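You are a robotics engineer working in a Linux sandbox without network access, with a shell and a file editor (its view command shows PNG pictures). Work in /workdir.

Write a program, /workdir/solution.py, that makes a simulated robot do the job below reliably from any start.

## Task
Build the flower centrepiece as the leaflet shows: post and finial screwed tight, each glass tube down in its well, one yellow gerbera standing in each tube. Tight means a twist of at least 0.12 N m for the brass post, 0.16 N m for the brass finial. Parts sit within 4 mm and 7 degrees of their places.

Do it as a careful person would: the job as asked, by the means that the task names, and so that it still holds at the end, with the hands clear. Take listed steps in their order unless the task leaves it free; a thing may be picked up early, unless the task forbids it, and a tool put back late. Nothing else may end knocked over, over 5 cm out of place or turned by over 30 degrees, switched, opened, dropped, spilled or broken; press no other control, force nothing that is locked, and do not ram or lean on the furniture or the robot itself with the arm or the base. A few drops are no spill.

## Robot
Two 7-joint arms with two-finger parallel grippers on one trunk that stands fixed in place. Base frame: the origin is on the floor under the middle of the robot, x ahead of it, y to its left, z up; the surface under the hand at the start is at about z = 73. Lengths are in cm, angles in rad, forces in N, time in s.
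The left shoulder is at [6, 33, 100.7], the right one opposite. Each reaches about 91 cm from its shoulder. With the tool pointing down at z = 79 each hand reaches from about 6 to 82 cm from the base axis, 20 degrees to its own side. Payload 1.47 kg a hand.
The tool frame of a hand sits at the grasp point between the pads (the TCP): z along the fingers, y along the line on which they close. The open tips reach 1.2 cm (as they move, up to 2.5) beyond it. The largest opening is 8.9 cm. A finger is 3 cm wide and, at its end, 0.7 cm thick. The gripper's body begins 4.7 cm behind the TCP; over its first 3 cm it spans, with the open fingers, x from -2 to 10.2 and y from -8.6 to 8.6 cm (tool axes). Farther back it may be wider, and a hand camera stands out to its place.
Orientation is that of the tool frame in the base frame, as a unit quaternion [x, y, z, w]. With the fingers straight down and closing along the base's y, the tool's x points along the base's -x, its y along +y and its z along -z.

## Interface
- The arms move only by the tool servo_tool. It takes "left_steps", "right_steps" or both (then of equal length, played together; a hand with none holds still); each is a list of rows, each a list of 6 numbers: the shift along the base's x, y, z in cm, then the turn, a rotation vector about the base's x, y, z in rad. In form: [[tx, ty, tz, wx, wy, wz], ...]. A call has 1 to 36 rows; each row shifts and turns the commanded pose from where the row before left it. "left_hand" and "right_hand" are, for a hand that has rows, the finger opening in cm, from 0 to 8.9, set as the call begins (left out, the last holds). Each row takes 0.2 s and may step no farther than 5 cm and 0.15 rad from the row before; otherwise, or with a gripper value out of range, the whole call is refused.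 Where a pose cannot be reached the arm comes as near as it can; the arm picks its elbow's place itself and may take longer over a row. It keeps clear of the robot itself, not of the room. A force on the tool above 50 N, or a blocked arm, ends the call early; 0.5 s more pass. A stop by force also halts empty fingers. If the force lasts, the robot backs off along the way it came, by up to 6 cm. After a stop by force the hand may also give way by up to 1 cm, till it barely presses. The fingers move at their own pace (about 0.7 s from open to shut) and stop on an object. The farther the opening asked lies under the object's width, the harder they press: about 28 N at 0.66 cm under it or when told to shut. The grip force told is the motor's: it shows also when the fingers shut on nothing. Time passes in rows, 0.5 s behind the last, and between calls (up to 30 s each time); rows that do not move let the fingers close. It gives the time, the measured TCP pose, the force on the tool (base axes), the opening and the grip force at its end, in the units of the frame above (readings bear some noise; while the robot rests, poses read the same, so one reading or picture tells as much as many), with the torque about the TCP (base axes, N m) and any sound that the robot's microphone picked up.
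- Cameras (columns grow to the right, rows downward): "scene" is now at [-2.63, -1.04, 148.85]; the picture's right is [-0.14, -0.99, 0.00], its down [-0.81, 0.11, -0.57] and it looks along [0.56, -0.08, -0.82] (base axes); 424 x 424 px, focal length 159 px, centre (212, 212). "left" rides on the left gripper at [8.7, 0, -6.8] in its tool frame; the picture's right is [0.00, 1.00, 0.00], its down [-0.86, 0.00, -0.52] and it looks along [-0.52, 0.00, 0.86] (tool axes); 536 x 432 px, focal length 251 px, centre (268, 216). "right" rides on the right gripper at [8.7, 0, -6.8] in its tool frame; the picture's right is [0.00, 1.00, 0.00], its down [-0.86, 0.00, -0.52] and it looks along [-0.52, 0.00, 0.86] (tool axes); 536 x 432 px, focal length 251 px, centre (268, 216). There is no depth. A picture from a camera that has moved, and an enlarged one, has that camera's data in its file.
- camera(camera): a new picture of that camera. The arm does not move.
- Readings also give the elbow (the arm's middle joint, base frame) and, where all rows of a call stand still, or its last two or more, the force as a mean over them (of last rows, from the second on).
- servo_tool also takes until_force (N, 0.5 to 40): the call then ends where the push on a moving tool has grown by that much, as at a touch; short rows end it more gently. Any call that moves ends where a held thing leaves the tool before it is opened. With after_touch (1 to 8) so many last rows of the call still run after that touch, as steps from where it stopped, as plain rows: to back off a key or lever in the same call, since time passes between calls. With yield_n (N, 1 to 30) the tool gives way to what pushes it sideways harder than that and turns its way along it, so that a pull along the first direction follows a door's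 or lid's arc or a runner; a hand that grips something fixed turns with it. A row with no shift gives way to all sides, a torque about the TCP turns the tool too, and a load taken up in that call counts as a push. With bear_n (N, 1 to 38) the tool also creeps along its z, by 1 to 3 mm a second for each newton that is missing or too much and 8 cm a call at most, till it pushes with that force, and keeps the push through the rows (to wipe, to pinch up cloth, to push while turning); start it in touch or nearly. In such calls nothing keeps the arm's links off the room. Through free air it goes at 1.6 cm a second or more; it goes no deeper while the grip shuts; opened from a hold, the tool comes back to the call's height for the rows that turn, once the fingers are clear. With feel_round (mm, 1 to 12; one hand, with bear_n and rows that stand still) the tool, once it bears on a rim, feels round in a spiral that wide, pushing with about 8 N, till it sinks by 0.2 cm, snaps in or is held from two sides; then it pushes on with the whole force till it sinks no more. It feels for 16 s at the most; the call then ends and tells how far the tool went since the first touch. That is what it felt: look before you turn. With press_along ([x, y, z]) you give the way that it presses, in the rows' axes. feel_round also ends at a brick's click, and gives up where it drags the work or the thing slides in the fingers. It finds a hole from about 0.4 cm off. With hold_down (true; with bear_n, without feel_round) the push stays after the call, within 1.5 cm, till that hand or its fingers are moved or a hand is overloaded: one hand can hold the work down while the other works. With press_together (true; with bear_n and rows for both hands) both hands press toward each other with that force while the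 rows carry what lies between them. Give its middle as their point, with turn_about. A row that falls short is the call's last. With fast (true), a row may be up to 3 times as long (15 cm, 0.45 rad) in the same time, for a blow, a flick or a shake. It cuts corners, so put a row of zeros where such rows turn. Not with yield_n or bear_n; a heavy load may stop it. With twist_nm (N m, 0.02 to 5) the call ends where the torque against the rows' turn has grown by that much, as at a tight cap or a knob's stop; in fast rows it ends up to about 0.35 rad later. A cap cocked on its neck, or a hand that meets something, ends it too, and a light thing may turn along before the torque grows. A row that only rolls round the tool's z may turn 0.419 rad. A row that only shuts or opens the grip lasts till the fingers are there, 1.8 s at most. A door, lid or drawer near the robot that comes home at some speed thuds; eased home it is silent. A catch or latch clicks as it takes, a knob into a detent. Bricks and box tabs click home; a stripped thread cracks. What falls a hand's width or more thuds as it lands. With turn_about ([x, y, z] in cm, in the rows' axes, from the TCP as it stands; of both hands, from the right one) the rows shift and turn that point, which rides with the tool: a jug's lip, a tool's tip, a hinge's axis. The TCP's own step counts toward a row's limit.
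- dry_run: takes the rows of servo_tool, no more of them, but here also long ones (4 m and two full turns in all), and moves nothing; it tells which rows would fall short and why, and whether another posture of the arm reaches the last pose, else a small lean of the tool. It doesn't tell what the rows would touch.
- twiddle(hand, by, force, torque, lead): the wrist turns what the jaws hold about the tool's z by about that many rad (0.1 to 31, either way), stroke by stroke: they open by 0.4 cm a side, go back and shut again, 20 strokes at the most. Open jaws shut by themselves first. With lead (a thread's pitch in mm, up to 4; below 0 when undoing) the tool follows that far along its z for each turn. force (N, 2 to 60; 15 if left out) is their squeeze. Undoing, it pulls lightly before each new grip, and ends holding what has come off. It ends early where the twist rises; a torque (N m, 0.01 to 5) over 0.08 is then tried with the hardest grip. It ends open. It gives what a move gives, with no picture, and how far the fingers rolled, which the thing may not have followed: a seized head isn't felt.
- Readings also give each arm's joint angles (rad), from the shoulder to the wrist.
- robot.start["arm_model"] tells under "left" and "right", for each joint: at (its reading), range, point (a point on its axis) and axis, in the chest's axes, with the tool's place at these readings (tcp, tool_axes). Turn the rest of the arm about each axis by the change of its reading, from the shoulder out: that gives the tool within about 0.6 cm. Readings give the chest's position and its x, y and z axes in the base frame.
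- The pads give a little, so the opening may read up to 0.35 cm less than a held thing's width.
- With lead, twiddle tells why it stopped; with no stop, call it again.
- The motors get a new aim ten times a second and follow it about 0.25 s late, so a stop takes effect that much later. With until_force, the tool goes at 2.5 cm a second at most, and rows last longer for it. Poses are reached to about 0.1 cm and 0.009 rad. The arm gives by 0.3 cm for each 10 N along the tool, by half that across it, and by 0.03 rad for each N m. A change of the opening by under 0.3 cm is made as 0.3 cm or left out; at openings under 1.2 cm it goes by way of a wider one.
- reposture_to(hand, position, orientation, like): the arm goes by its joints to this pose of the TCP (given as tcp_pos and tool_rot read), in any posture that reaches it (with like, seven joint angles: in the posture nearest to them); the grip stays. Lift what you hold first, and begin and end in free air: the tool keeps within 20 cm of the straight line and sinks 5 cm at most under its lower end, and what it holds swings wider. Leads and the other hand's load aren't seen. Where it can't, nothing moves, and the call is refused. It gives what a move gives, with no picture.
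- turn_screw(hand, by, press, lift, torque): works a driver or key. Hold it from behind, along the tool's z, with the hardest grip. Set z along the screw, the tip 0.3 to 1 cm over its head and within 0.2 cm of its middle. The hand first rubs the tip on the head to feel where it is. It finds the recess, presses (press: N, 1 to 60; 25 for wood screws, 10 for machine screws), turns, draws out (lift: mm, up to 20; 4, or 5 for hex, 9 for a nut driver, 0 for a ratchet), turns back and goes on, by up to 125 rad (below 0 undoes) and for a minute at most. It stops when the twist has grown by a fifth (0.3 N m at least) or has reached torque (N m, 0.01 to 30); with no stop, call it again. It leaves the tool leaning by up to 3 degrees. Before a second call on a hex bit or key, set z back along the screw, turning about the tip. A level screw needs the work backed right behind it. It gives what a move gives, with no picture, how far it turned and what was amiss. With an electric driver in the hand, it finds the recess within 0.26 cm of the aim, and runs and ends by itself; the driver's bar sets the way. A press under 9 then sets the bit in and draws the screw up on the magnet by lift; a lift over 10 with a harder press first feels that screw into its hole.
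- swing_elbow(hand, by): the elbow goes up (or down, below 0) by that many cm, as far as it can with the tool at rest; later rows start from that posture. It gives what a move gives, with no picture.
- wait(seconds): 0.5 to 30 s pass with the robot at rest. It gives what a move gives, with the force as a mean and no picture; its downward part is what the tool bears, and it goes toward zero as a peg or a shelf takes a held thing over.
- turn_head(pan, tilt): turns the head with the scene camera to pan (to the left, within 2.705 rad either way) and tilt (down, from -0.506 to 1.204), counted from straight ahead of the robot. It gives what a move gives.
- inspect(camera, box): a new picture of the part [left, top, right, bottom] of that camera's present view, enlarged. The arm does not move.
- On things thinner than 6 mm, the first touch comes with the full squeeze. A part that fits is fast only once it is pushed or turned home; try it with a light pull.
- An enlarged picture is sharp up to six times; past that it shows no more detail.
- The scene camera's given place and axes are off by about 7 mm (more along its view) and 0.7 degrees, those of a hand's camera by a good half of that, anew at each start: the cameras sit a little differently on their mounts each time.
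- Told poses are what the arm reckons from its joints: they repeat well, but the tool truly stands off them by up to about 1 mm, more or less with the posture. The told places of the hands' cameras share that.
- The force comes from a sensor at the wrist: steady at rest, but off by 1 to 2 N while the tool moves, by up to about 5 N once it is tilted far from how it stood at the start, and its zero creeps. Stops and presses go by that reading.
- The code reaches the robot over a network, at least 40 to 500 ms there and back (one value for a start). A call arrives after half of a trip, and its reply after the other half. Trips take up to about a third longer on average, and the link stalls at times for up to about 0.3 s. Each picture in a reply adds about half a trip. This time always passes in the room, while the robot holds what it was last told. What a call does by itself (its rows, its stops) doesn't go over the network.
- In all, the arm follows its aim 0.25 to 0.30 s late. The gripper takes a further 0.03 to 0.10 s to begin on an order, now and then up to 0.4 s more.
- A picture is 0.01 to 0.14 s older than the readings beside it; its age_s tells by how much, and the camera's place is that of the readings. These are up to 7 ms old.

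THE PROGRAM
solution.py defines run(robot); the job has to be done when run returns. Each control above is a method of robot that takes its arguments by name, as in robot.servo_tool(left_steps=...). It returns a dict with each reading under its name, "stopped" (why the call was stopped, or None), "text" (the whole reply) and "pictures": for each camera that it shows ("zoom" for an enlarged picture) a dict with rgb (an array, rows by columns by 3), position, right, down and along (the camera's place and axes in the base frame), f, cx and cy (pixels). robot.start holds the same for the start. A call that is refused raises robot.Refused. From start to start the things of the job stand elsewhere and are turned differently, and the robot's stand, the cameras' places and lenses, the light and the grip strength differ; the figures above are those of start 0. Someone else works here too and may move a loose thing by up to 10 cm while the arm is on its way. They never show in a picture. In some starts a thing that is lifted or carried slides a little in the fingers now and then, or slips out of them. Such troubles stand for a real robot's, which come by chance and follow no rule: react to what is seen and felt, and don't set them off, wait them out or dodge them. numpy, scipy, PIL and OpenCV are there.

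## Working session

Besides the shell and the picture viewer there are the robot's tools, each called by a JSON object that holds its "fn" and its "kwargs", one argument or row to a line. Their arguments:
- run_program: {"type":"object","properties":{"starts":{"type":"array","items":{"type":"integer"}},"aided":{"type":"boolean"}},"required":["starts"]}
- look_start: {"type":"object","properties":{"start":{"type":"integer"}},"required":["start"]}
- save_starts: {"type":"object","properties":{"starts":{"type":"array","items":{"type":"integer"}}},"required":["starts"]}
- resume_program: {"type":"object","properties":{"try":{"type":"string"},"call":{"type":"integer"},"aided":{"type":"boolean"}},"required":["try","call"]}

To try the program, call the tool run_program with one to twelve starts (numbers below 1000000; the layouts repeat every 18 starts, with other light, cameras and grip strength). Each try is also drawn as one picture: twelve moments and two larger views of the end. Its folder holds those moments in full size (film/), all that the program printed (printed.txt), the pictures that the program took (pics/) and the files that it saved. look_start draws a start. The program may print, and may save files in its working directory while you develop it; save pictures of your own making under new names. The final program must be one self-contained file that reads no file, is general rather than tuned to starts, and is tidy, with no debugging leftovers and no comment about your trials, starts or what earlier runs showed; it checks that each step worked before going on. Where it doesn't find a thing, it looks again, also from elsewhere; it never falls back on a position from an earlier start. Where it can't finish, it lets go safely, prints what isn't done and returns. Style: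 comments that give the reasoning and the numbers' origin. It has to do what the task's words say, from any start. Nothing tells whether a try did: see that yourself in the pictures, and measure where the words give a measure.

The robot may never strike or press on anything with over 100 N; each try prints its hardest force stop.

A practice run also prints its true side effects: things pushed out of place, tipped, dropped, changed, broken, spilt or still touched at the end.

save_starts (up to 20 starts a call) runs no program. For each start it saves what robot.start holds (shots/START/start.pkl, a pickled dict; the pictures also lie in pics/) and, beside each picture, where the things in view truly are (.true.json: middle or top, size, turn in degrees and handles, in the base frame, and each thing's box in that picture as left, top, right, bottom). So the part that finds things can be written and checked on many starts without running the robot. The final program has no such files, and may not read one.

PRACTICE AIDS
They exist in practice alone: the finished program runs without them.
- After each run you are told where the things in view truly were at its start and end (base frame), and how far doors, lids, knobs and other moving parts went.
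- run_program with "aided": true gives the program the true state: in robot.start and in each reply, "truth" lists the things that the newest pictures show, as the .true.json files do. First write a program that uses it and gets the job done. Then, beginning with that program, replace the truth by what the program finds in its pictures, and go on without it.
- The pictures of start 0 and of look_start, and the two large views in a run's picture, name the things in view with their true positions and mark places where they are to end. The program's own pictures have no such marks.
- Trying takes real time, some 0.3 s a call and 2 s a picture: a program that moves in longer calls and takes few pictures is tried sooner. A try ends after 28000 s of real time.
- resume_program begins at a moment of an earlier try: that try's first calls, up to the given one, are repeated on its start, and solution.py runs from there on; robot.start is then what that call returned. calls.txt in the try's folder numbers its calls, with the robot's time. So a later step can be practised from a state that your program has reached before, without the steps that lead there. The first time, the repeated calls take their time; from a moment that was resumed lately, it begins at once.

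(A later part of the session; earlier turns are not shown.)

```bash
cd /workdir; cat src/p6_scene.py
```

```text
# A grip: the point at a height on the thing's axis lies at a depth past the TCP, and by the offset toward the
# camera.  The turn is the hand's yaw, counted from the axis if the thing lies.  The fingers come down at the opening.
Grip = collections.namedtuple("Grip", "height depth turn lean roll opening offset", defaults=[0.0])

MARGIN = 0.35  # the least room that the hand keeps; close looks place things to about 0.1 cm
AMPLE = 1.5  # more room than this is no gain
BACK_OFF = 6.5  # takes the finger tips out from under a flower's head


def opening_for(part):
    return 2 * part.radius + 2.0


def grip_pose(thing, grip):
    if thing.upright:
        axes = tilting(thing.axis) @ tool_axes(grip.turn, grip.lean)
    elif thing.on_its_head:
        axes = tool_axes(grip.turn, grip.lean)
    else:
        roll = Rotation.from_rotvec(np.radians(grip.roll) * thing.axis).as_matrix()
        axes = roll @ tool_axes(grip.turn + bearing(thing.axis), grip.lean)
    return pose_of(thing.at(grip.height) - axes @ [grip.offset, 0.0, grip.depth], axes)


def hand_room(pose, gap, obstacles):
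    """How far the hand stays from the obstacles, and all but its finger tips from the table."""
    local = (obstacles - pose[:3]) @ tool_axes(*pose[3:])
    boxes = hand_boxes(gap)
    low, high = boxes[:, 0::2], boxes[:, 1::2]
    local = local[((local > low.min(0) - AMPLE) & (local < high.max(0) + AMPLE)).all(1)][:, None]
    room = np.linalg.norm(np.maximum(np.maximum(low - local, local - high), 0), axis=-1).min(initial=AMPLE)
    above = hand_corners(pose, gap)[:, 2] - TABLE
    return min(room, above[32:].min()) if above.min() > 0.05 else 0.0


class Load:
    """A thing as it sits in the fingers, which centre it between them."""

    def __init__(self, thing, pose, grip):
        axes = tool_axes(*pose[3:])
        self.thing, self.taken_at, self.grip = thing, pose, grip
        self.base = (thing.base - pose[:3]) @ axes * [1, 0, 1]
        self.axis = unit(thing.axis @ axes * [1, 0, 1])
        self.points = (thing.surface() - pose[:3]) @ axes
        if isinstance(thing, Holder):
            self.spoke = (thing.rings(0.0)[0] - thing.base) @ axes

    def surface(self, pose):
        return pose[:3] + self.points @ tool_axes(*pose[3:]).T

    def at(self, pose):
        """The thing where it is with the hand at this pose."""
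        axes = tool_axes(*pose[3:])
        if isinstance(self.thing, Holder):
            axis = axes @ self.axis
            return Holder(pose[:3] + axes @ self.base, bearing(axes @ self.spoke @ tilting(axis)), axis)
        return type(self.thing)(pose[:3] + axes @ self.base, axes @ self.axis)

    def standing(self, base, yaw):
        """The pose of the hand at which the thing stands upright on this point."""
        lean = np.degrees(np.arctan2(self.axis[0], -self.axis[2]))
        return pose_at(base - tool_axes(yaw, lean) @ self.base, wrap(yaw), lean)

    def lying(self, laid):
        """The pose of the hand, its closing line level, at which the thing lies like this one."""
        side = np.sign(self.axis[0])  # whether its top end points toward the camera
        yaw = bearing(side * laid.axis)
        lean = np.degrees(np.arctan(self.axis[2] / self.axis[0]) + side * np.arcsin(laid.axis[2]))
        return pose_at(laid.base - tool_axes(yaw, lean) @ self.base, yaw, lean)


class Scene:
    """What stands where, and how a hand gets about in it."""

    def __init__(self):
        self.foot = None
        self.loose = []  # the parts that lie about
        self.stacked = 0  # how many of post, holder and finial are on the foot
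        self.fast = 0  # how many of them are screwed or clamped tight
        self.tubes = set()  # the wells that hold one
        self.flowers = {}  # the planted ones, by their wells
        self.clutter = np.zeros((0, 3))  # points on everything else
        self.bare = np.zeros((0, 3))  # points on the bare table

    def of_kind(self, kind):
        return [thing for thing in self.loose if isinstance(thing, kind)]

    def built(self):
        """The centrepiece as far as it is built."""
        foot = self.foot
        if foot is None:
            return []
        stack = [Post(at_height(foot.base, FOOT_TOP)), self.stacked > 1 and foot.holder(),
                 Finial(at_height(foot.base, HUB_TOP))]
        return ([foot] + stack[:self.stacked] + [foot.tube(index) for index in self.tubes] + [*self.flowers.values()])

    def obstacles(self, without=()):
        things = [thing for thing in self.loose + self.built() if thing not in without]
        return np.concatenate([self.clutter] + [thing.surface() for thing in things])

    def ceiling(self):
        """The height above which neither a part nor the centrepiece is in the way."""
        return 2.0 + (WELL_BOTTOM + TUBE_FLOOR + FLOWER_LENGTH if self.flowers else HUB_TOP + FINIAL_HEIGHT)

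    def way(self, arm, goal, gap, obstacles, load=None, start=None):
        """A way to a pose: straight up, across above everything, and straight down.

        start is a pose with its joints, if not the present ones.  Returns the
        three waypoints and the joints at the last, or None if there is no way.
        """
        start, joints = start or (arm.pose, arm.joints)
        tree = KDTree(obstacles) if len(obstacles) else None
        turn = wrap(goal[3] - start[3])
        for turn in (turn, turn - np.copysign(360.0, turn)):  # the short way round may run the wrist to its stop
            goal = np.r_[goal[:3], start[3] + turn, goal[4:]]
            sweep = [start] + between(start, goal, np.inf, 30.0)
            hang = max(pose[2] - hand_corners(pose, gap)[:, 2].min() for pose in sweep)
            if load:
                hang = max([hang] + [pose[2] - load.surface(pose)[:, 2].min() for pose in sweep])
            for level in self.ceiling() + hang + np.array([0.0, 12.0]):
                up, over = (shifted(pose, max(level - pose[2], 0.0) * UP) for pose in (start, goal))
                rising = between(start, up, 2.5)
                # A level hand may run the wrist to its stop.  The last 10 cm can be left to the way across.
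                reached = len(list(arm.chain.reach(joints, rising)))
                if reached < len(rising):
                    rising = rising[:max(reached - 1, len(rising) - 4, 1)]
                up = rising[-1]
                across, down = between(up, over, 2.5, 4.0), between(over, goal, 2.0)
                track = arm.chain.follow(joints, rising + across + down)
                if track is None:
                    break
                if any(hand_room(pose, gap, obstacles) < MARGIN for pose in down):
                    return None
                links = np.concatenate([arm.chain.links(joints) for joints in track[::2] + track[-1:]])
                if links[:, 2].min() < TABLE + LINK_R + 1.0 or (tree and tree.query(links)[0].min() < LINK_R + 1.0):
                    break
                if all(hand_room(pose, gap, obstacles) > 1.0
                       and not (load and tree and tree.query(load.surface(pose))[0].min() < 1.0) for pose in across):
                    return [up, over, goal], track[-1]
        return None

    def ways(self, arm, goals, gap, obstacles, load=None, start=None, tries=20):
        """The ways to those of the (cost, pose, label) goals that have one, roomiest and cheapest first."""
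        rooms = [hand_room(pose, gap, obstacles) for _, pose, _ in goals]
        ranked = sorted((cost - rooms[index] + 3.0 * sum(alike(pose, other) for other in arm.shunned), index)
                        for index, (cost, pose, _) in enumerate(goals) if rooms[index] > MARGIN)
        for _, index in ranked[:tries]:
            _, pose, label = goals[index]
            way, joints = self.way(arm, pose, gap, obstacles, load, start) or (None, None)
            planting = way and load and isinstance(load.thing, Flower) and load.at(pose).lean < 25.0
            if way and (not planting or self.can_part(arm, way[-1], joints, obstacles)):
                yield way, joints, label

    def can_part(self, arm, pose, joints, obstacles):
        """Whether the hand gets away from a flower that it plants at this pose: the head bars the way it came by."""
        back = shifted(pose, -BACK_OFF * fingers(pose))
        track = arm.chain.follow(joints, between(pose, back, 2.5))
        return track and self.way_up(arm, opening_for(Flower), obstacles, None, (back, track[-1]))

    def way_up(self, arm, gap, obstacles, load=None, start=None):
        """The waypoints to a place high up, or none."""
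        goals = arm.places_above(start[0] if start else arm.pose)
        return next(self.ways(arm, goals, gap, obstacles, load, start), [[]])[0]

    def choose_grip(self, arm, thing, grips, places, obstacles):
        """The best of the (cost, grip) pairs with which the thing can be taken and brought to one of its places."""
        opening = opening_for(thing)
        goals = [(cost, grip_pose(thing, grip), grip) for cost, grip in grips]
        for way, joints, grip in self.ways(arm, goals, opening, obstacles, tries=60):
            load = Load(thing, way[-1], grip)
            if next(self.ways(arm, places(load), opening, obstacles, load, (way[-1], joints)), None):
                return grip
        return None

    def way_out(self, arm, obstacles):
        """The poses, mostly none, by which a load that fell under the centrepiece's overhang gets out before it rises."""
        tree, points = KDTree(np.concatenate([part.surface() for part in self.built()])), arm.load.surface(arm.pose)

        def brushes(rise, aside):
            path = np.r_[np.linspace(0.5 * UP, rise * UP, 10), np.linspace(rise * UP, rise * UP + aside, 25),
                         aside + np.arange(rise, 20.0, 0.5)[:, None] * UP]
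            return (tree.query(points + path[:, None], distance_upper_bound=0.5)[0] < 0.5).sum()

        if not brushes(1.0, 0.0 * UP):
            return []
        ways = [(rise, far * heading(way)) for far in (2.0, 4.0, 8.0, 12.0) for way in np.arange(0.0, 360.0, 30.0)
                for rise in (0.5, 2.0, 5.0)] + [(5.0, 0.0 * UP)]
        for rise, aside in sorted(ways, key=lambda way: brushes(*way) + np.linalg.norm(way[1]) - way[0]):
            up, out = shifted(arm.pose, rise * UP), shifted(arm.pose, rise * UP + aside)
            path = between(arm.pose, up, 1.0) + between(up, out, 1.0) + between(out, shifted(out, 15.0 * UP), 2.5)
            if arm.chain.follow(arm.joints, path) and all(hand_room(pose, arm.gap, obstacles) > MARGIN for pose in path):
                return [up, out]
        return []

    def spots(self, arms, without, least):
        """(Cost, point) pairs of bare places with at least this much room: open and handy ones are cheap."""
        room = KDTree(self.obstacles([without])[:, :2]).query(self.bare[:, :2])[0]
        cost = np.where(room > least, 0.15 * np.maximum(10.0 - room, 0), np.inf)
        for arm in arms:  # a hand works best 35 to 55 cm from its shoulder
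            reach = np.linalg.norm(self.bare[:, :2] - arm.shoulder[:2], axis=1)
            cost += 0.06 * np.maximum(np.abs(reach - 45.0) - 10.0, 0)
        cost += 0.005 * np.linalg.norm(self.bare - without.middle, axis=1)
        spots = []
        while np.isfinite(cost.min(initial=np.inf)) and len(spots) < 12:
            spots.append((cost.min(), self.bare[cost.argmin()]))
            cost[np.linalg.norm(self.bare - spots[-1][1], axis=1) < 4.0] = np.inf
        return spots


def low_grip(thing, height, turn, lean, offset=0.0, clear=0.25):
    """A grip on a fallen thing, as deep as leaves the tips' lower edge just clear of what it lies on."""
    cos, sin = np.cos(np.radians(lean)), np.sin(np.radians(lean))
    room = thing.at(height)[2] - thing.lowest() - clear - 1.6 * abs(sin) - offset * sin
    return Grip(height, 2.45 - room / cos, turn, lean, 0.0, opening_for(thing), offset)


def fallen_finial_grips(finial, to_stand):
    """Grips on its band with a corner of the pads, from which the hand can turn it upright, or else level."""
    rise = (90.0 if to_stand else 0.0) - np.degrees(np.arcsin(finial.axis[2]))
    on_its_head, grips = finial.on_its_head, []
    for turn in np.arange(0.0, 360.0, 30.0) if on_its_head else (0.0, 180.0):
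        for lean in np.arange(-35.0, 66.0, 5.0):
            # Near the table the camera bounds the lean one way, and the wrist the other.
            ends = [lean + rise, lean - rise] if on_its_head else [lean + rise * np.cos(np.radians(turn))]
            offset = -0.55 if lean > 0 else 0.7 if on_its_head else 0.15
            grips += [(max(abs(lean - 10), abs(end - 10)) / 40, low_grip(finial, FINIAL_BAND, turn, lean, offset))
                      for end in ends if -38.0 < end < 63.0]
        if on_its_head and not to_stand:  # this one needs the least room, but can only bring it elsewhere as it is
            grips += [(3.0 + offset, low_grip(finial, FINIAL_BAND, turn, -5.0, offset)) for offset in (0.0, 1.0)]
    return grips


def stem_grips(flower, to_stand):
    """Grips on a flower's stem: for planting it, or else any that gets hold of it.  Tilts are toward its head."""
    rise, grips = np.degrees(np.arcsin(flower.axis[2])), []
    if to_stand:
        # The stem is best held above the part that goes into the tube.  The more the hand leans over the
        # head, the lower it must hold the stem to clear the petals, and the farther the flower has to slide.
        holds = [(0.0, 11.9, 18.0), (0.1, 12.1, 9.0), (0.2, 12.3, 0.0), (1.5, 11.2, 18.0), (1.5, 11.0, 27.0)]
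        rolls = (0.0, -12.0, 12.0, -22.0, 22.0)
    else:
        holds = [(abs(height - 11.0) / 8 + abs(tilt) / 60, height, tilt) for height in (11.0, 8.5, 6.0, 4.0, 2.5)
                 for tilt in (-65.0, -50.0, -35.0, -20.0, 0.0, 15.0, 30.0) if height + tilt / 15 < 12.5]
        rolls = (0.0, -22.0, 22.0, -45.0, 45.0, -90.0, 90.0)
    for (cost, height, tilt), turn, roll in itertools.product(holds, (0.0, 180.0), rolls):
        lean = tilt - rise if turn else rise - tilt
        grip = Grip(height, 1.6, turn, lean, roll, opening_for(flower))
        if not to_stand and flower.at(height)[2] < TABLE + 2.0 and abs(lean) < 70.0:
            # Close to the table, only the lower corner of the pads gets round the stem.
            grip = low_grip(flower, height, turn, lean, -np.clip(lean / 20, -1.0, 1.0))._replace(roll=roll)
        lean, roll = grip_pose(flower, grip)[4:]
        # Turned about, the hand plants with its camera and its wrist underneath, which need the height of a good tilt.
        if -45.0 < lean < 85.0 and abs(roll) < 46.0 and not (to_stand and turn and tilt < 18.0):
            grips.append((cost + abs(roll) / 30 + turn / 400, grip))
    return grips


def grips_for(thing, to_stand=False):
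    """The (cost, grip) pairs that suit a thing as it stands or lies."""
    opening = opening_for(thing)
    if isinstance(thing, Flower):
        return stem_grips(thing, to_stand)
    if thing.upright:
        # The finger tips end a little above what lies round the part once it is in its place.
        tips = {"post": 3.0, "holder": RING_HEIGHT + 0.2, "finial": 1.1, "tube": TUBE_LENGTH - 2.4}[thing.name]
        leans = (0.0, 6.0) if isinstance(thing, Holder) else (0.0, 10.0, 20.0, 30.0)
        grips = [Grip(tips + 1.6 * np.sin(np.radians(lean)), 2.45, turn, lean, 0.0, opening)
                 for turn in np.arange(-165.0, 166.0, 15.0) for lean in leans]
        if isinstance(thing, Finial):  # where it has rolled against something, only the pads' edge gets at it
            grips += [grip._replace(offset=1.0) for grip in grips if not grip.lean]
        return [(abs(grip.turn) / 400 + grip.lean / 25 + 3.0 * grip.offset, grip) for grip in grips]
    if isinstance(thing, Finial):
        return fallen_finial_grips(thing, to_stand)
    if to_stand:
        # The hand leans over the top end, so that it leans as far the other way once the thing stands.
        heights = (3.0, 2.2) if isinstance(thing, Post) else (6.5, 5.0)
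        choices = [(cost + index / 5, height, turn, lean) for index, height in enumerate(heights)
                   for cost, turn, lean in ((0.0, 180.0, 45.0), (0.1, 180.0, 55.0), (0.2, 180.0, 35.0), (0.5, 180.0, 65.0),
                                            (0.5, 0.0, -35.0), (0.6, 0.0, -25.0), (0.8, 0.0, -15.0))]
    else:
        middle = POST_BODY / 2 if isinstance(thing, Post) else thing.length / 2
        choices = [(abs(lean) / 60 + abs(shift) / 5, middle + shift + np.cos(np.radians(turn)) * lean / 30, turn, lean)
                   for turn in (0.0, 180.0) for lean in (0.0, 15.0, -15.0, 30.0, 45.0) for shift in (0.0, -1.2, 1.2)]
    return [(cost + extra, low_grip(thing, *choice, clear=clear))
            for cost, *choice in choices for extra, clear in ((0.0, 0.25), (2.0, 0.55))]
```

```bash
cd /workdir; cat src/p7_worker.py
```

```text
# Points round the head's mast, well out from it: the servo stops an elbow 10 cm from its middle.
MAST = np.concatenate([circle(np.array([-10.0, 0.0, z]), 8.0, count=16) for z in np.arange(TABLE, 150.0, 3.0)])
HOME_JOINTS = [0.0, -0.5, 0.0, 1.9, 0.0, 1.2, 0.0]  # elbow up, every joint far from its stops
SURVEY_X = (36.0, 53.0, 70.0)
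SURVEY_Y = {"right": (-52.0, -33.0, -14.0), "left": (43.0, 24.0, 5.0)}
SURVEY_HEIGHT = 39.0  # keeps the finger tips above the leaflet


class Worker:
    """The two arms in the scene: getting about, looking, taking and setting down."""

    def __init__(self, robot):
        self.robot, self.scene = robot, Scene()
        self.left, self.right = Arm(robot, "left"), Arm(robot, "right")
        self.calibrated = False
        self.table = None  # its tones
        self.surveys = 0

    def home(self, arm):
        """Bring a hand high over its end of the table, with the arm in its best posture."""
        goal = arm.unwrapped(arm.home)
        if apart(arm.pose, goal) < 0.5 and arm.pose[2] > goal[2] - 0.5:
            return
        # A move by the joints sags and swings wide, so it may only begin high up.
        highs = arm.places_above(arm.pose)
        for pose in self.scene.way_up(arm, arm.gap, self.obstacles(arm), arm.load):
            if not alike(pose, arm.pose, 0.05) and arm.move(pose):
                break
        for _, pose, _ in highs:  # where no way was foreseen, or it was cut short, feel for one
            if arm.tcp[2] < goal[2] - 4.0:
                note("feel home", pose.round(0))
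                arm.rebase()
                arm.move(pose, until_force=8.0)
        arm.rebase()
        if arm.tcp[2] < goal[2] - 4.0:
            raise Setback(f"the {arm.side} hand does not get clear")
        try:
            arm.reposture(goal, HOME_JOINTS)
        except self.robot.Refused:  # by its joints the hand would stray too far: bring it there straight first
            arm.move(arm.unwrapped(goal))
            arm.rebase()
            with contextlib.suppress(self.robot.Refused):
                arm.reposture(goal, HOME_JOINTS)

    def obstacles(self, arm, without=()):
        other = self.left if arm is self.right else self.right
        return np.concatenate([self.scene.obstacles(without), other.surface(), MAST])

    def travel(self, arm, goals, opening=None, without=(), legs=3):
        """Go to the best of the (cost, pose, label) goals, or with two legs to above it; returns its pose and label."""
        gap = arm.load.grip.opening if arm.load else opening or arm.gap
        for _ in range(2):
            for way, _, label in self.scene.ways(arm, goals, gap, self.obstacles(arm, without), arm.load):
                arm.goal = way[-1]
                for leg, pose in enumerate(way[:legs]):
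                    if not alike(pose, arm.pose, 0.05):
                        arm.go(pose, step=3.0 if arm.load else 4.0, opening=opening if leg else None)
                return way[-1], label
            self.home(arm)  # its posture may be what stands in the way
        raise NoWay(f"the {arm.side} hand finds no clear way")

    def look(self, arm, target, radius, leans=(CAMERA_TILT,), yaws=None):
        """An enlarged picture of a point, by default from above, and with nothing in the line of sight if that can be."""
        if yaws is None:
            yaws, leans = bearing(target - arm.shoulder) + np.array([0.0, -35.0, 35.0, -70.0, 70.0]), (*leans, 42.0)
        others, goals = self.scene.obstacles(), []
        tree = KDTree(others[np.linalg.norm(others - target, axis=1) > 4.0])
        for (rank, lean), yaw, back in itertools.product(enumerate(leans), yaws, (0.0, 6.0)):
            distance = max(22.0, 2.9 * radius) + back
            ray = target - np.arange(4.0, distance)[:, None] * (tool_axes(yaw, lean) @ CAMERA_AXES[2])
            cost = rank + abs(wrap(yaw - yaws[0], 180.0)) / 90 + back / 5 + 0.9 * (tree.query(ray)[0].min() < 1.3)
            goals.append((cost, viewpoint(target, distance, yaw, lean), None))
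        self.travel(arm, goals, OPEN)
        return arm.photo(target, radius)

    def watch(self):
        """Put the right camera where it sees the left hand's work from the side."""
        target = at_height(self.scene.foot.base, TUBE_TOP + 8.0)
        goals = [(abs(yaw + 125) / 40 + abs(lean + 20) / 30, viewpoint(target, 34.0, yaw, lean), None)
                 for yaw in (-125.0, -110.0, -140.0, -95.0) for lean in (-20.0, -10.0, 0.0)]
        if not any(alike(pose, self.right.pose) for _, pose, _ in goals):
            self.home(self.left)
            self.travel(self.right, goals, OPEN)

    def overview(self, arm):
        """Pictures of this hand's half of the table.  Each new survey takes them from other places."""
        shift = [0.0, -5.0, 4.0][self.surveys % 3]
        views = []
        for column, y in enumerate(SURVEY_Y[arm.side]):
            for x in SURVEY_X[::(-1) ** column]:
                pose = viewpoint(np.array([x - abs(shift) / 2, y + shift, TABLE]), SURVEY_HEIGHT, 0.0)
                if arm.chain.follow(arm.joints, between(arm.pose, pose, 3.0)):
                    arm.go(pose, opening=OPEN)
                    views.append(arm.photo())
        self.home(arm)
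        return views

    def calibrate(self, arm, views, viewpoints, foot_known):
        """Find how the camera sits on its mount: it must show the same foot from every side."""
        foot = self.scene.foot
        top = at_height(foot.base, FOOT_TOP)
        views = [view for view in views if view.arm is arm and view.steepness(*top) > 0.8 and view.shows(top)]
        for distance, yaw, lean in viewpoints:
            with contextlib.suppress(Setback):  # not every place is within reach
                self.travel(arm, [(0.0, viewpoint(top, distance, yaw, lean), None)], OPEN)
                views.append(arm.photo(top, FOOT_R + 1.5))
        self.home(arm)
        # The mount is off by about 0.4 cm and 0.4 degrees.
        spread = np.r_[np.array(foot.freedom()) * (0.02 if foot_known else 1.0), [0.6] * 3, [0.012] * 3]
        values, shares = fit(views, lambda trial: foot.varied(trial).shape(), np.zeros(len(spread)), spread,
                             (1.6, 0.8, 0.4, 0.2, 0.15), calibrate=True)
        note("calibrate", arm.side, len(views), values.round(3), shares.mean(1).round(2))
        if len(views) < 2 or shares.mean(1).min() < 0.3:
            arm.mount = np.zeros(6)
            raise Setback(f"the {arm.side} camera's pictures of the foot do not agree")
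        self.scene.foot = foot.varied(values)
        marble = np.nanmedian(np.concatenate([view.read(view.smooth() - QUIET, circle(top, 3.2)) for view in views]), axis=0)
        arm.white = (arm.white * marble / marble.mean()).astype(np.float32)

    def survey(self):
        """Look over the whole table and note where everything is."""
        scene = self.scene
        views = self.overview(self.right) + self.overview(self.left)
        self.surveys += 1
        if self.calibrated:
            self.follow_foot(views)
        else:
            # Till they are calibrated, the two cameras may disagree by over a centimetre.
            scene.foot = (find_foot([view for view in views if view.arm is self.right])
                          or find_foot([view for view in views if view.arm is self.left]))
            if scene.foot is None:
                raise Setback("the foot is not to be seen")
            self.calibrate(self.right, views, ((40, 0, 31), (26, 0, 31), (27, 80, 0), (27, -80, 0), (27, 0, 0)), False)
            toward = bearing(scene.foot.base - self.left.shoulder)
            self.calibrate(self.left, views, ((38, toward, 40), (27, toward, 40), (28, toward + 30, 55), (26, toward - 40, 45),
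                                              (27, toward, 15)), True)
            self.calibrated = True
            ring = circle(scene.foot.base, FOOT_R + 2.5)
            self.table = np.nanmedian(np.concatenate([view.read(view.tones(), ring) for view in best_views(views, scene.foot.base)]), axis=0)

        volume = Volume(views, self.table)
        flowers = find_flowers(views, volume, scene.foot)
        brass = find_brass(views, volume, flowers, scene.foot)
        holder = find_holder(views, scene.foot) if scene.fast < 3 else None
        if holder and apart(holder.base, scene.foot.base) < 0.5 and abs(holder.base[2] - POST_TOP) < 0.4:
            scene.stacked, scene.foot.twist = max(scene.stacked, 2), wrap(holder.angle - scene.foot.angle, 72.0)
            holder = None
        parts = [brass.get("post"), holder, brass.get("finial")]
        # A part that lies about has come off the stack.  One that slipped over its stud may have dropped onto it.
        scene.stacked = next((index for index in range(scene.fast, scene.stacked) if parts[index]), scene.stacked)
        if scene.stacked in (0, 2) and is_there(scene.foot.seated(Finial if scene.stacked else Post), views):
            scene.stacked += 1
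        if scene.stacked < 2:
            scene.foot.twist = None
        scene.loose = flowers + [thing for thing in parts[scene.stacked:] if thing]
        if scene.fast == 3:
            self.see_wells(views)
        standing = [tube for tube, _ in find_standing_tubes(views) if self.is_free(tube)]
        missing = 5 - len(scene.tubes)
        self.map_clutter(volume, standing[:missing])
        for tube in standing[:missing + 2]:
            if len(scene.of_kind(Tube)) < missing:
                self.confirm(tube)
        if len(scene.of_kind(Tube)) < missing:
            for tube in [tube for tube, _ in find_lying_tubes(views, self.table) if self.is_free(tube)][:missing + 2]:
                if len(scene.of_kind(Tube)) < missing:
                    self.confirm(tube)
        self.map_clutter(volume)
        note("survey", [(thing.name, thing.middle.round(1), thing.upright) for thing in scene.loose])

    def follow_foot(self, views):
        """Find the foot again in a survey's pictures, keeping the wells' numbers."""
        foot = self.scene.foot
        found = find_foot(views) if self.scene.stacked < 2 else find_foot(views, POST_TOP + RING_HEIGHT, RING_OUT)
        if found:  # flowers may hide too much of it
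            foot = Foot(found.base, foot.angle + wrap(found.angle - foot.angle, 72.0), foot.twist)
        self.scene.foot = refine(foot, best_views(views, foot.base))[0]

    def see_wells(self, views):
        """Find which tubes hold a flower, and whether a well that was thought empty holds a tube."""
        scene = self.scene
        scene.flowers = {well: scene.foot.flower(well) for well in scene.tubes if has_flower(scene.foot.tube(well), views)}
        for well in set(range(5)) - scene.tubes:
            # Only from the side does a tube's rim stand clear of the holder's ring.
            scene.tubes.add(well)
            self.see_tube(well, self.look(self.right, *scene.foot.tube(well).sight(), leans=(0.0, 60.0)))

    def see_tube(self, well, view):
        """Check that a tube is down in this well.  One that stands too high counts as loose, to be put in anew."""
        place = self.scene.foot.tube(well)
        tube, shares = refine(place, [view])
        note("tube in well", well, (tube.at(TUBE_LENGTH) - place.at(TUBE_LENGTH)).round(2), shares.round(2))
        seen = shares.mean() > 0.55  # a tube matches by 0.7 and more, an empty ring by less than 0.5
        if not seen or tube.base[2] > WELL_BOTTOM + 0.45:
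            self.scene.tubes.remove(well)
            if seen:
                self.scene.loose.append(tube)

    def is_free(self, tube):
        """Whether no known thing takes up the place of this supposed tube."""
        points = np.concatenate([thing.surface() for thing in self.scene.loose + self.scene.built()])
        inside = np.linspace(tube.at(1.0), tube.at(TUBE_LENGTH - 1.0), 9)
        if tube.upright:  # from above, the holder's rings and the wells look much like a tube's rim
            return (apart(tube.base, self.scene.foot.base) > FOOT_R
                    and KDTree(points[:, :2]).query(tube.base[:2])[0] > 1.0
                    and all(apart(tube.base, ring) > RING_OUT for holder in self.scene.of_kind(Holder) for ring in holder.rings(0.0)))
        return KDTree(points).query(inside)[0].min() > 0.9

    def confirm(self, tube):
        """Take a supposed tube into the scene if close looks bear it out."""
        arm = self.left if tube.middle[1] > 15.0 else self.right
        try:
            view = self.look(arm, *tube.sight())
        except Setback:
            return
        # The survey tells little of where along its axis a lying tube is.
        slides = (0.0,) if tube.upright else (0.0, -1.0, 1.0, -2.0, 2.0)
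        tube, share = best_fit([Tube(tube.at(slide), tube.axis) for slide in slides], [view])
        note("confirm", tube.base.round(2), tube.upright, round(share, 2))
        if tube.upright:
            if share > 0.65:  # a tube's rim matches by 0.8 and more, a socket of the stand by 0.5 at most
                self.scene.loose.append(tube)
        elif share > 0.4:  # a lying tube's sides match by 0.55 and more, the table's edge by 0.5 at most
            ends = [tube, tube.end_for_end()]
            glooms = [self.see_end(arm, one) for one in ends]
            note("ends", tube.middle.round(1), tube.axis.round(2), glooms)
            if np.ptp(glooms) > 0.1 and (max(glooms) > 0.3 or share > 0.65):
                self.scene.loose.append(ends[int(np.argmin(glooms))])

    def see_end(self, arm, tube):
        """The gloom behind a lying tube's top end; midway between open and closed if the camera does not get there."""
        yaws = bearing(tube.axis) + np.array([0.0, -20.0, 20.0])
        for yaws, leans in ((yaws, (-12.0, -2.0)), (yaws + 180.0, (72.0,))):
            with contextlib.suppress(Setback):
                return gloom(tube, self.look(arm, tube.at(TUBE_LENGTH - 1.0), 3.5, leans, yaws))
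        return 0.25

    def examine(self, finial):
        """Find from above and from the side which way up the finial is."""
        views = [self.look(self.right, *finial.sight(), leans) for leans in ((CAMERA_TILT,), (0.0, 60.0))]
        found, share = best_fit(finial_attitudes(at_height(finial.middle, finial.lowest())), views)
        note("examine", found.middle.round(2), found.axis.round(2), round(share, 2))
        if share < 0.5:
            raise Setback("the finial is not where it was")
        self.scene.loose[self.scene.loose.index(finial)] = found

    def map_clutter(self, volume, others=()):
        scene, plan = self.scene, volume.plan
        bare, heights = volume.ground(scene.loose + scene.built() + list(others))
        heights = ndimage.maximum_filter(heights, 2)
        points = np.dstack([plan.x, plan.y, TABLE + heights])[::3, ::3]
        scene.clutter = points[heights[::3, ::3] > 0]
        inner = ndimage.distance_transform_edt(ndimage.binary_closing(bare, iterations=2)) * plan.cell
        scene.bare = points[(inner[::3, ::3] > 3.5) & (heights[::3, ::3] == 0)]

    def see(self, thing, views):
        """Bring the scene up to date with the newest of these pictures of a loose thing."""
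        found = refine(thing, views, (0.8, 0.4, 0.2, 0.12), stereo=thing.propped and len(views) > 1)[0]
        shares = refine(found, views[-1:], (0.15,))[1]
        note("see", thing.name, found.base.round(2), found.axis.round(3), getattr(found, "angle", ""), shares.round(2))
        if max(shares[0], shares.mean()) < 0.35:  # the fingers may hide all but a part of its main outline
            views[-1].arm.shunned.append(views[-1].arm.goal)
            raise Setback(f"the {thing.name} is not where it was")
        self.scene.loose[self.scene.loose.index(thing)] = found
        return found

    def see_foot(self, arm, view=None):
        foot = self.scene.foot
        view = view or arm.photo(at_height(foot.base, FOOT_TOP + 2.0), FOOT_R + 2.5)
        found, shares = refine(foot, [view], (0.8, 0.4, 0.2, 0.12))
        note("foot", found.base.round(2), round(found.angle, 1), found.twist, shares.round(2))
        if np.sort(shares)[-4:].mean() < 0.4:  # the hand's load and the tubes hide many of the edges
            raise Setback("the foot is not where it was")
        self.scene.foot = found
        return view

    def take(self, arm, thing, places, to_stand=False):
        """Take a thing so that it can be brought to one of its places.  Returns False if no grip allows that."""
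        scene = self.scene
        if not grips_for(thing, to_stand):
            return False
        target, radius = thing.sight()
        try:
            views = [self.look(arm, target, radius, (CAMERA_TILT,) if thing.upright else (13.0, CAMERA_TILT))]
        except NoWay:
            return False
        thing = self.see(thing, views)
        for _ in range(2):
            grip = scene.choose_grip(arm, thing, grips_for(thing, to_stand), places, self.obstacles(arm, [thing]))
            if grip:
                break
            self.home(arm)
        else:
            return False
        note("grip", thing.name, np.round(grip, 2))

        # Look once more from just above it: it may have been moved while the hand came.
        pose, _ = self.travel(arm, [(0.0, grip_pose(thing, grip), None)], grip.opening, [thing], legs=2)
        rise = max(4.0, thing.surface()[:, 2].max() + 1.5 - hand_corners(pose, grip.opening)[:, 2].min())
        arm.go(shifted(pose, rise * UP), opening=grip.opening)
        thing = self.see(thing, views + [arm.photo(target, radius)])
        pose = arm.unwrapped(grip_pose(thing, grip))
        arm.go(shifted(pose, (rise - 1.0) * UP))
        arm.go(shifted(pose, 0.8 * UP), until_force=6.0)
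        arm.settle()
        arm.go(pose, step=0.4, until_force=6.0)
        gap = arm.grip(0.0)
        note("gripped", gap, arm.tcp - pose[:3], arm.force)
        if not -0.45 < gap - 2 * thing.radius < 0.2:
            arm.grip(grip.opening)
            raise Setback(f"the fingers did not close on the {thing.name}")
        scene.loose.remove(thing)
        arm.load = Load(thing, arm.measured(), grip)
        for pose in scene.way_out(arm, self.obstacles(arm)):
            note("way out", (pose - arm.pose).round(1))
            arm.go(pose, step=1.0, until_force=8.0)
        return True

    def let_go(self, arm):
        opening, arm.load = arm.load.grip.opening, None
        arm.grip(opening)

    def set_down(self, arm, goals):
        """Lower the load on the table at the best of these goals, till it touches."""
        pose, _ = self.travel(arm, goals, legs=2)
        arm.go(shifted(pose, 3.0 * UP))
        touched = arm.move(shifted(pose, -1.5 * UP), step=0.4, until_force=3.0)
        note("set down", arm.tcp - pose[:3], arm.force)
        arm.check_load()
        if not touched and arm.tcp[2] - pose[2] > 0.3:
            arm.give_up("it fell short")
        thing = arm.load.at(pose)
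        self.let_go(arm)
        self.scene.loose.append(thing)
        arm.rise(6.0)

    def standing_places(self, arm, load):
        return [(cost + abs(yaw) / 300, load.standing(spot, yaw), None)
                for cost, spot in self.scene.spots([arm], load.thing, 4.0) for yaw in np.arange(-160.0, 161.0, 20.0)]

    def resting_places(self, arm, load):
        """Poses that put the load on a bare spot just as it stood or lay when it was taken."""
        middle = at_height(load.thing.middle, load.thing.lowest())
        return [(cost, shifted(load.taken_at, spot - middle), None) for cost, spot in self.scene.spots([arm], load.thing, 8.0)]

    def shift(self, arm, thing, places, to_stand=False):
        """Move a thing to another place on the table; returns False if it can't be taken."""
        if not self.take(arm, thing, places, to_stand):
            return False
        self.set_down(arm, places(arm.load))
        return True

    def stand(self, arm, thing):
        """Stand a thing upright on an open spot."""
        return self.shift(arm, thing, lambda load: self.standing_places(arm, load), not thing.upright)

    def lay_open(self, arm, thing, taker, places):
        """Lay a thing where the taker's hand has the room to take it and bring it upright to one of its places."""
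        scene = self.scene
        self.home(self.left)
        self.home(self.right)
        obstacles = self.obstacles(taker, [thing])
        near_things, near_bare = KDTree(obstacles), KDTree(scene.bare[:, :2])

        def suits(laid):
            points = laid.surface()
            if near_things.query(points)[0].min() < 1.5 or near_bare.query(points[:, :2])[0].max() > 3.5:
                return False
            grips = [(cost, grip) for cost, grip in grips_for(laid, True)
                     if hand_room(grip_pose(laid, grip), grip.opening, obstacles) > 2 * MARGIN]
            return grips and scene.choose_grip(taker, laid, grips, places, obstacles)

        spots = scene.spots([arm, taker], thing, 4.0)
        choices = ((cost, spot, bearing(taker.shoulder - spot) + turn) for turn in (-70, 70, -35, 35, 0, -110, 110, -150, 150)
                   for cost, spot in spots)
        # A round thing rolls a little when it is let go, so the choice has to hold to either side.
        choices = [(cost, thing.lying(spot, way)) for cost, spot, way in itertools.islice(
            (one for one in choices if all(suits(thing.lying(one[1], one[2] + off)) for off in (-10.0, 10.0))), 16)]
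        note("lay open", arm.side, [(laid.middle.round(0), round(bearing(laid.axis))) for _, laid in choices])
        return bool(choices) and self.shift(arm, thing, lambda load: [(cost, load.lying(laid), None) for cost, laid in choices])

    def in_order(self, kind):
        """The loose things of a kind, those nearest the foot first: they would be the most in the way later."""
        foot = self.scene.foot
        things = self.scene.of_kind(kind)
        if not things:
            raise Setback(f"no loose {kind.name} is to be seen")
        if kind is Flower:  # of a heap the topmost comes first; else the room beyond the head counts, which the camera needs
            return sorted(things, key=lambda flower: (sum(flower.lies_under(other) for other in things),
                                                      apart(flower.at(HEAD_AT + 5.0), foot.base)))
        return sorted(things, key=lambda thing: (not thing.upright, apart(thing.base, foot.base)))

    def make_ready(self, arm, index, places):
        """Do one thing that helps to take this loose part: stand it up, lay it open, or move a tube out of the way."""
        loose = self.scene.loose  # a close look replaces the part in this list

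        def on_the_spot(load):
            return [(0.0, load.standing(at_height(load.thing.middle, TABLE), yaw), None) for yaw in range(0, 360, 30)]

        if isinstance(loose[index], Flower):
            if any(self.lay_open(helper, loose[index], arm, places) for helper in (self.left, self.right)):
                return True
        elif not loose[index].upright:
            if (self.stand(arm, loose[index])
                    or any(self.lay_open(helper, loose[index], arm, on_the_spot) for helper in (self.right, self.left))
                    or self.shift(arm, loose[index], lambda load: self.resting_places(arm, load))):
                return True
        middle = loose[index].middle

        def far_off(load):
            return [goal for goal in self.standing_places(arm, load) if apart(goal[1], middle) > 18.0]

        near = [tube for tube in self.scene.of_kind(Tube) if tube.upright and 0.0 < apart(tube.base, middle) < 14.0]
        return any(self.shift(arm, tube, far_off) for tube in sorted(near, key=lambda tube: apart(tube.base, middle)))

    def fetch(self, arm, kind, places):
        """Take a part for one of its places, first making it ready for that if need be."""
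        for _ in range(8):
            if kind is Finial:
                self.examine(self.in_order(kind)[0])
            if kind is Flower:
                self.watch()
            order = [self.scene.loose.index(thing) for thing in self.in_order(kind)]
            for index in order:
                thing = self.scene.loose[index]
                if (thing.upright or kind is Flower) and self.take(arm, thing, places, kind is Flower):
                    return
                if kind is Flower and self.make_ready(arm, index, places):  # each planted one leaves less room
                    break
            else:
                if kind is Flower or not any(self.make_ready(arm, index, places) for index in reversed(order)):
                    break
        raise Setback(f"there is no room to take the {kind.name}")
```

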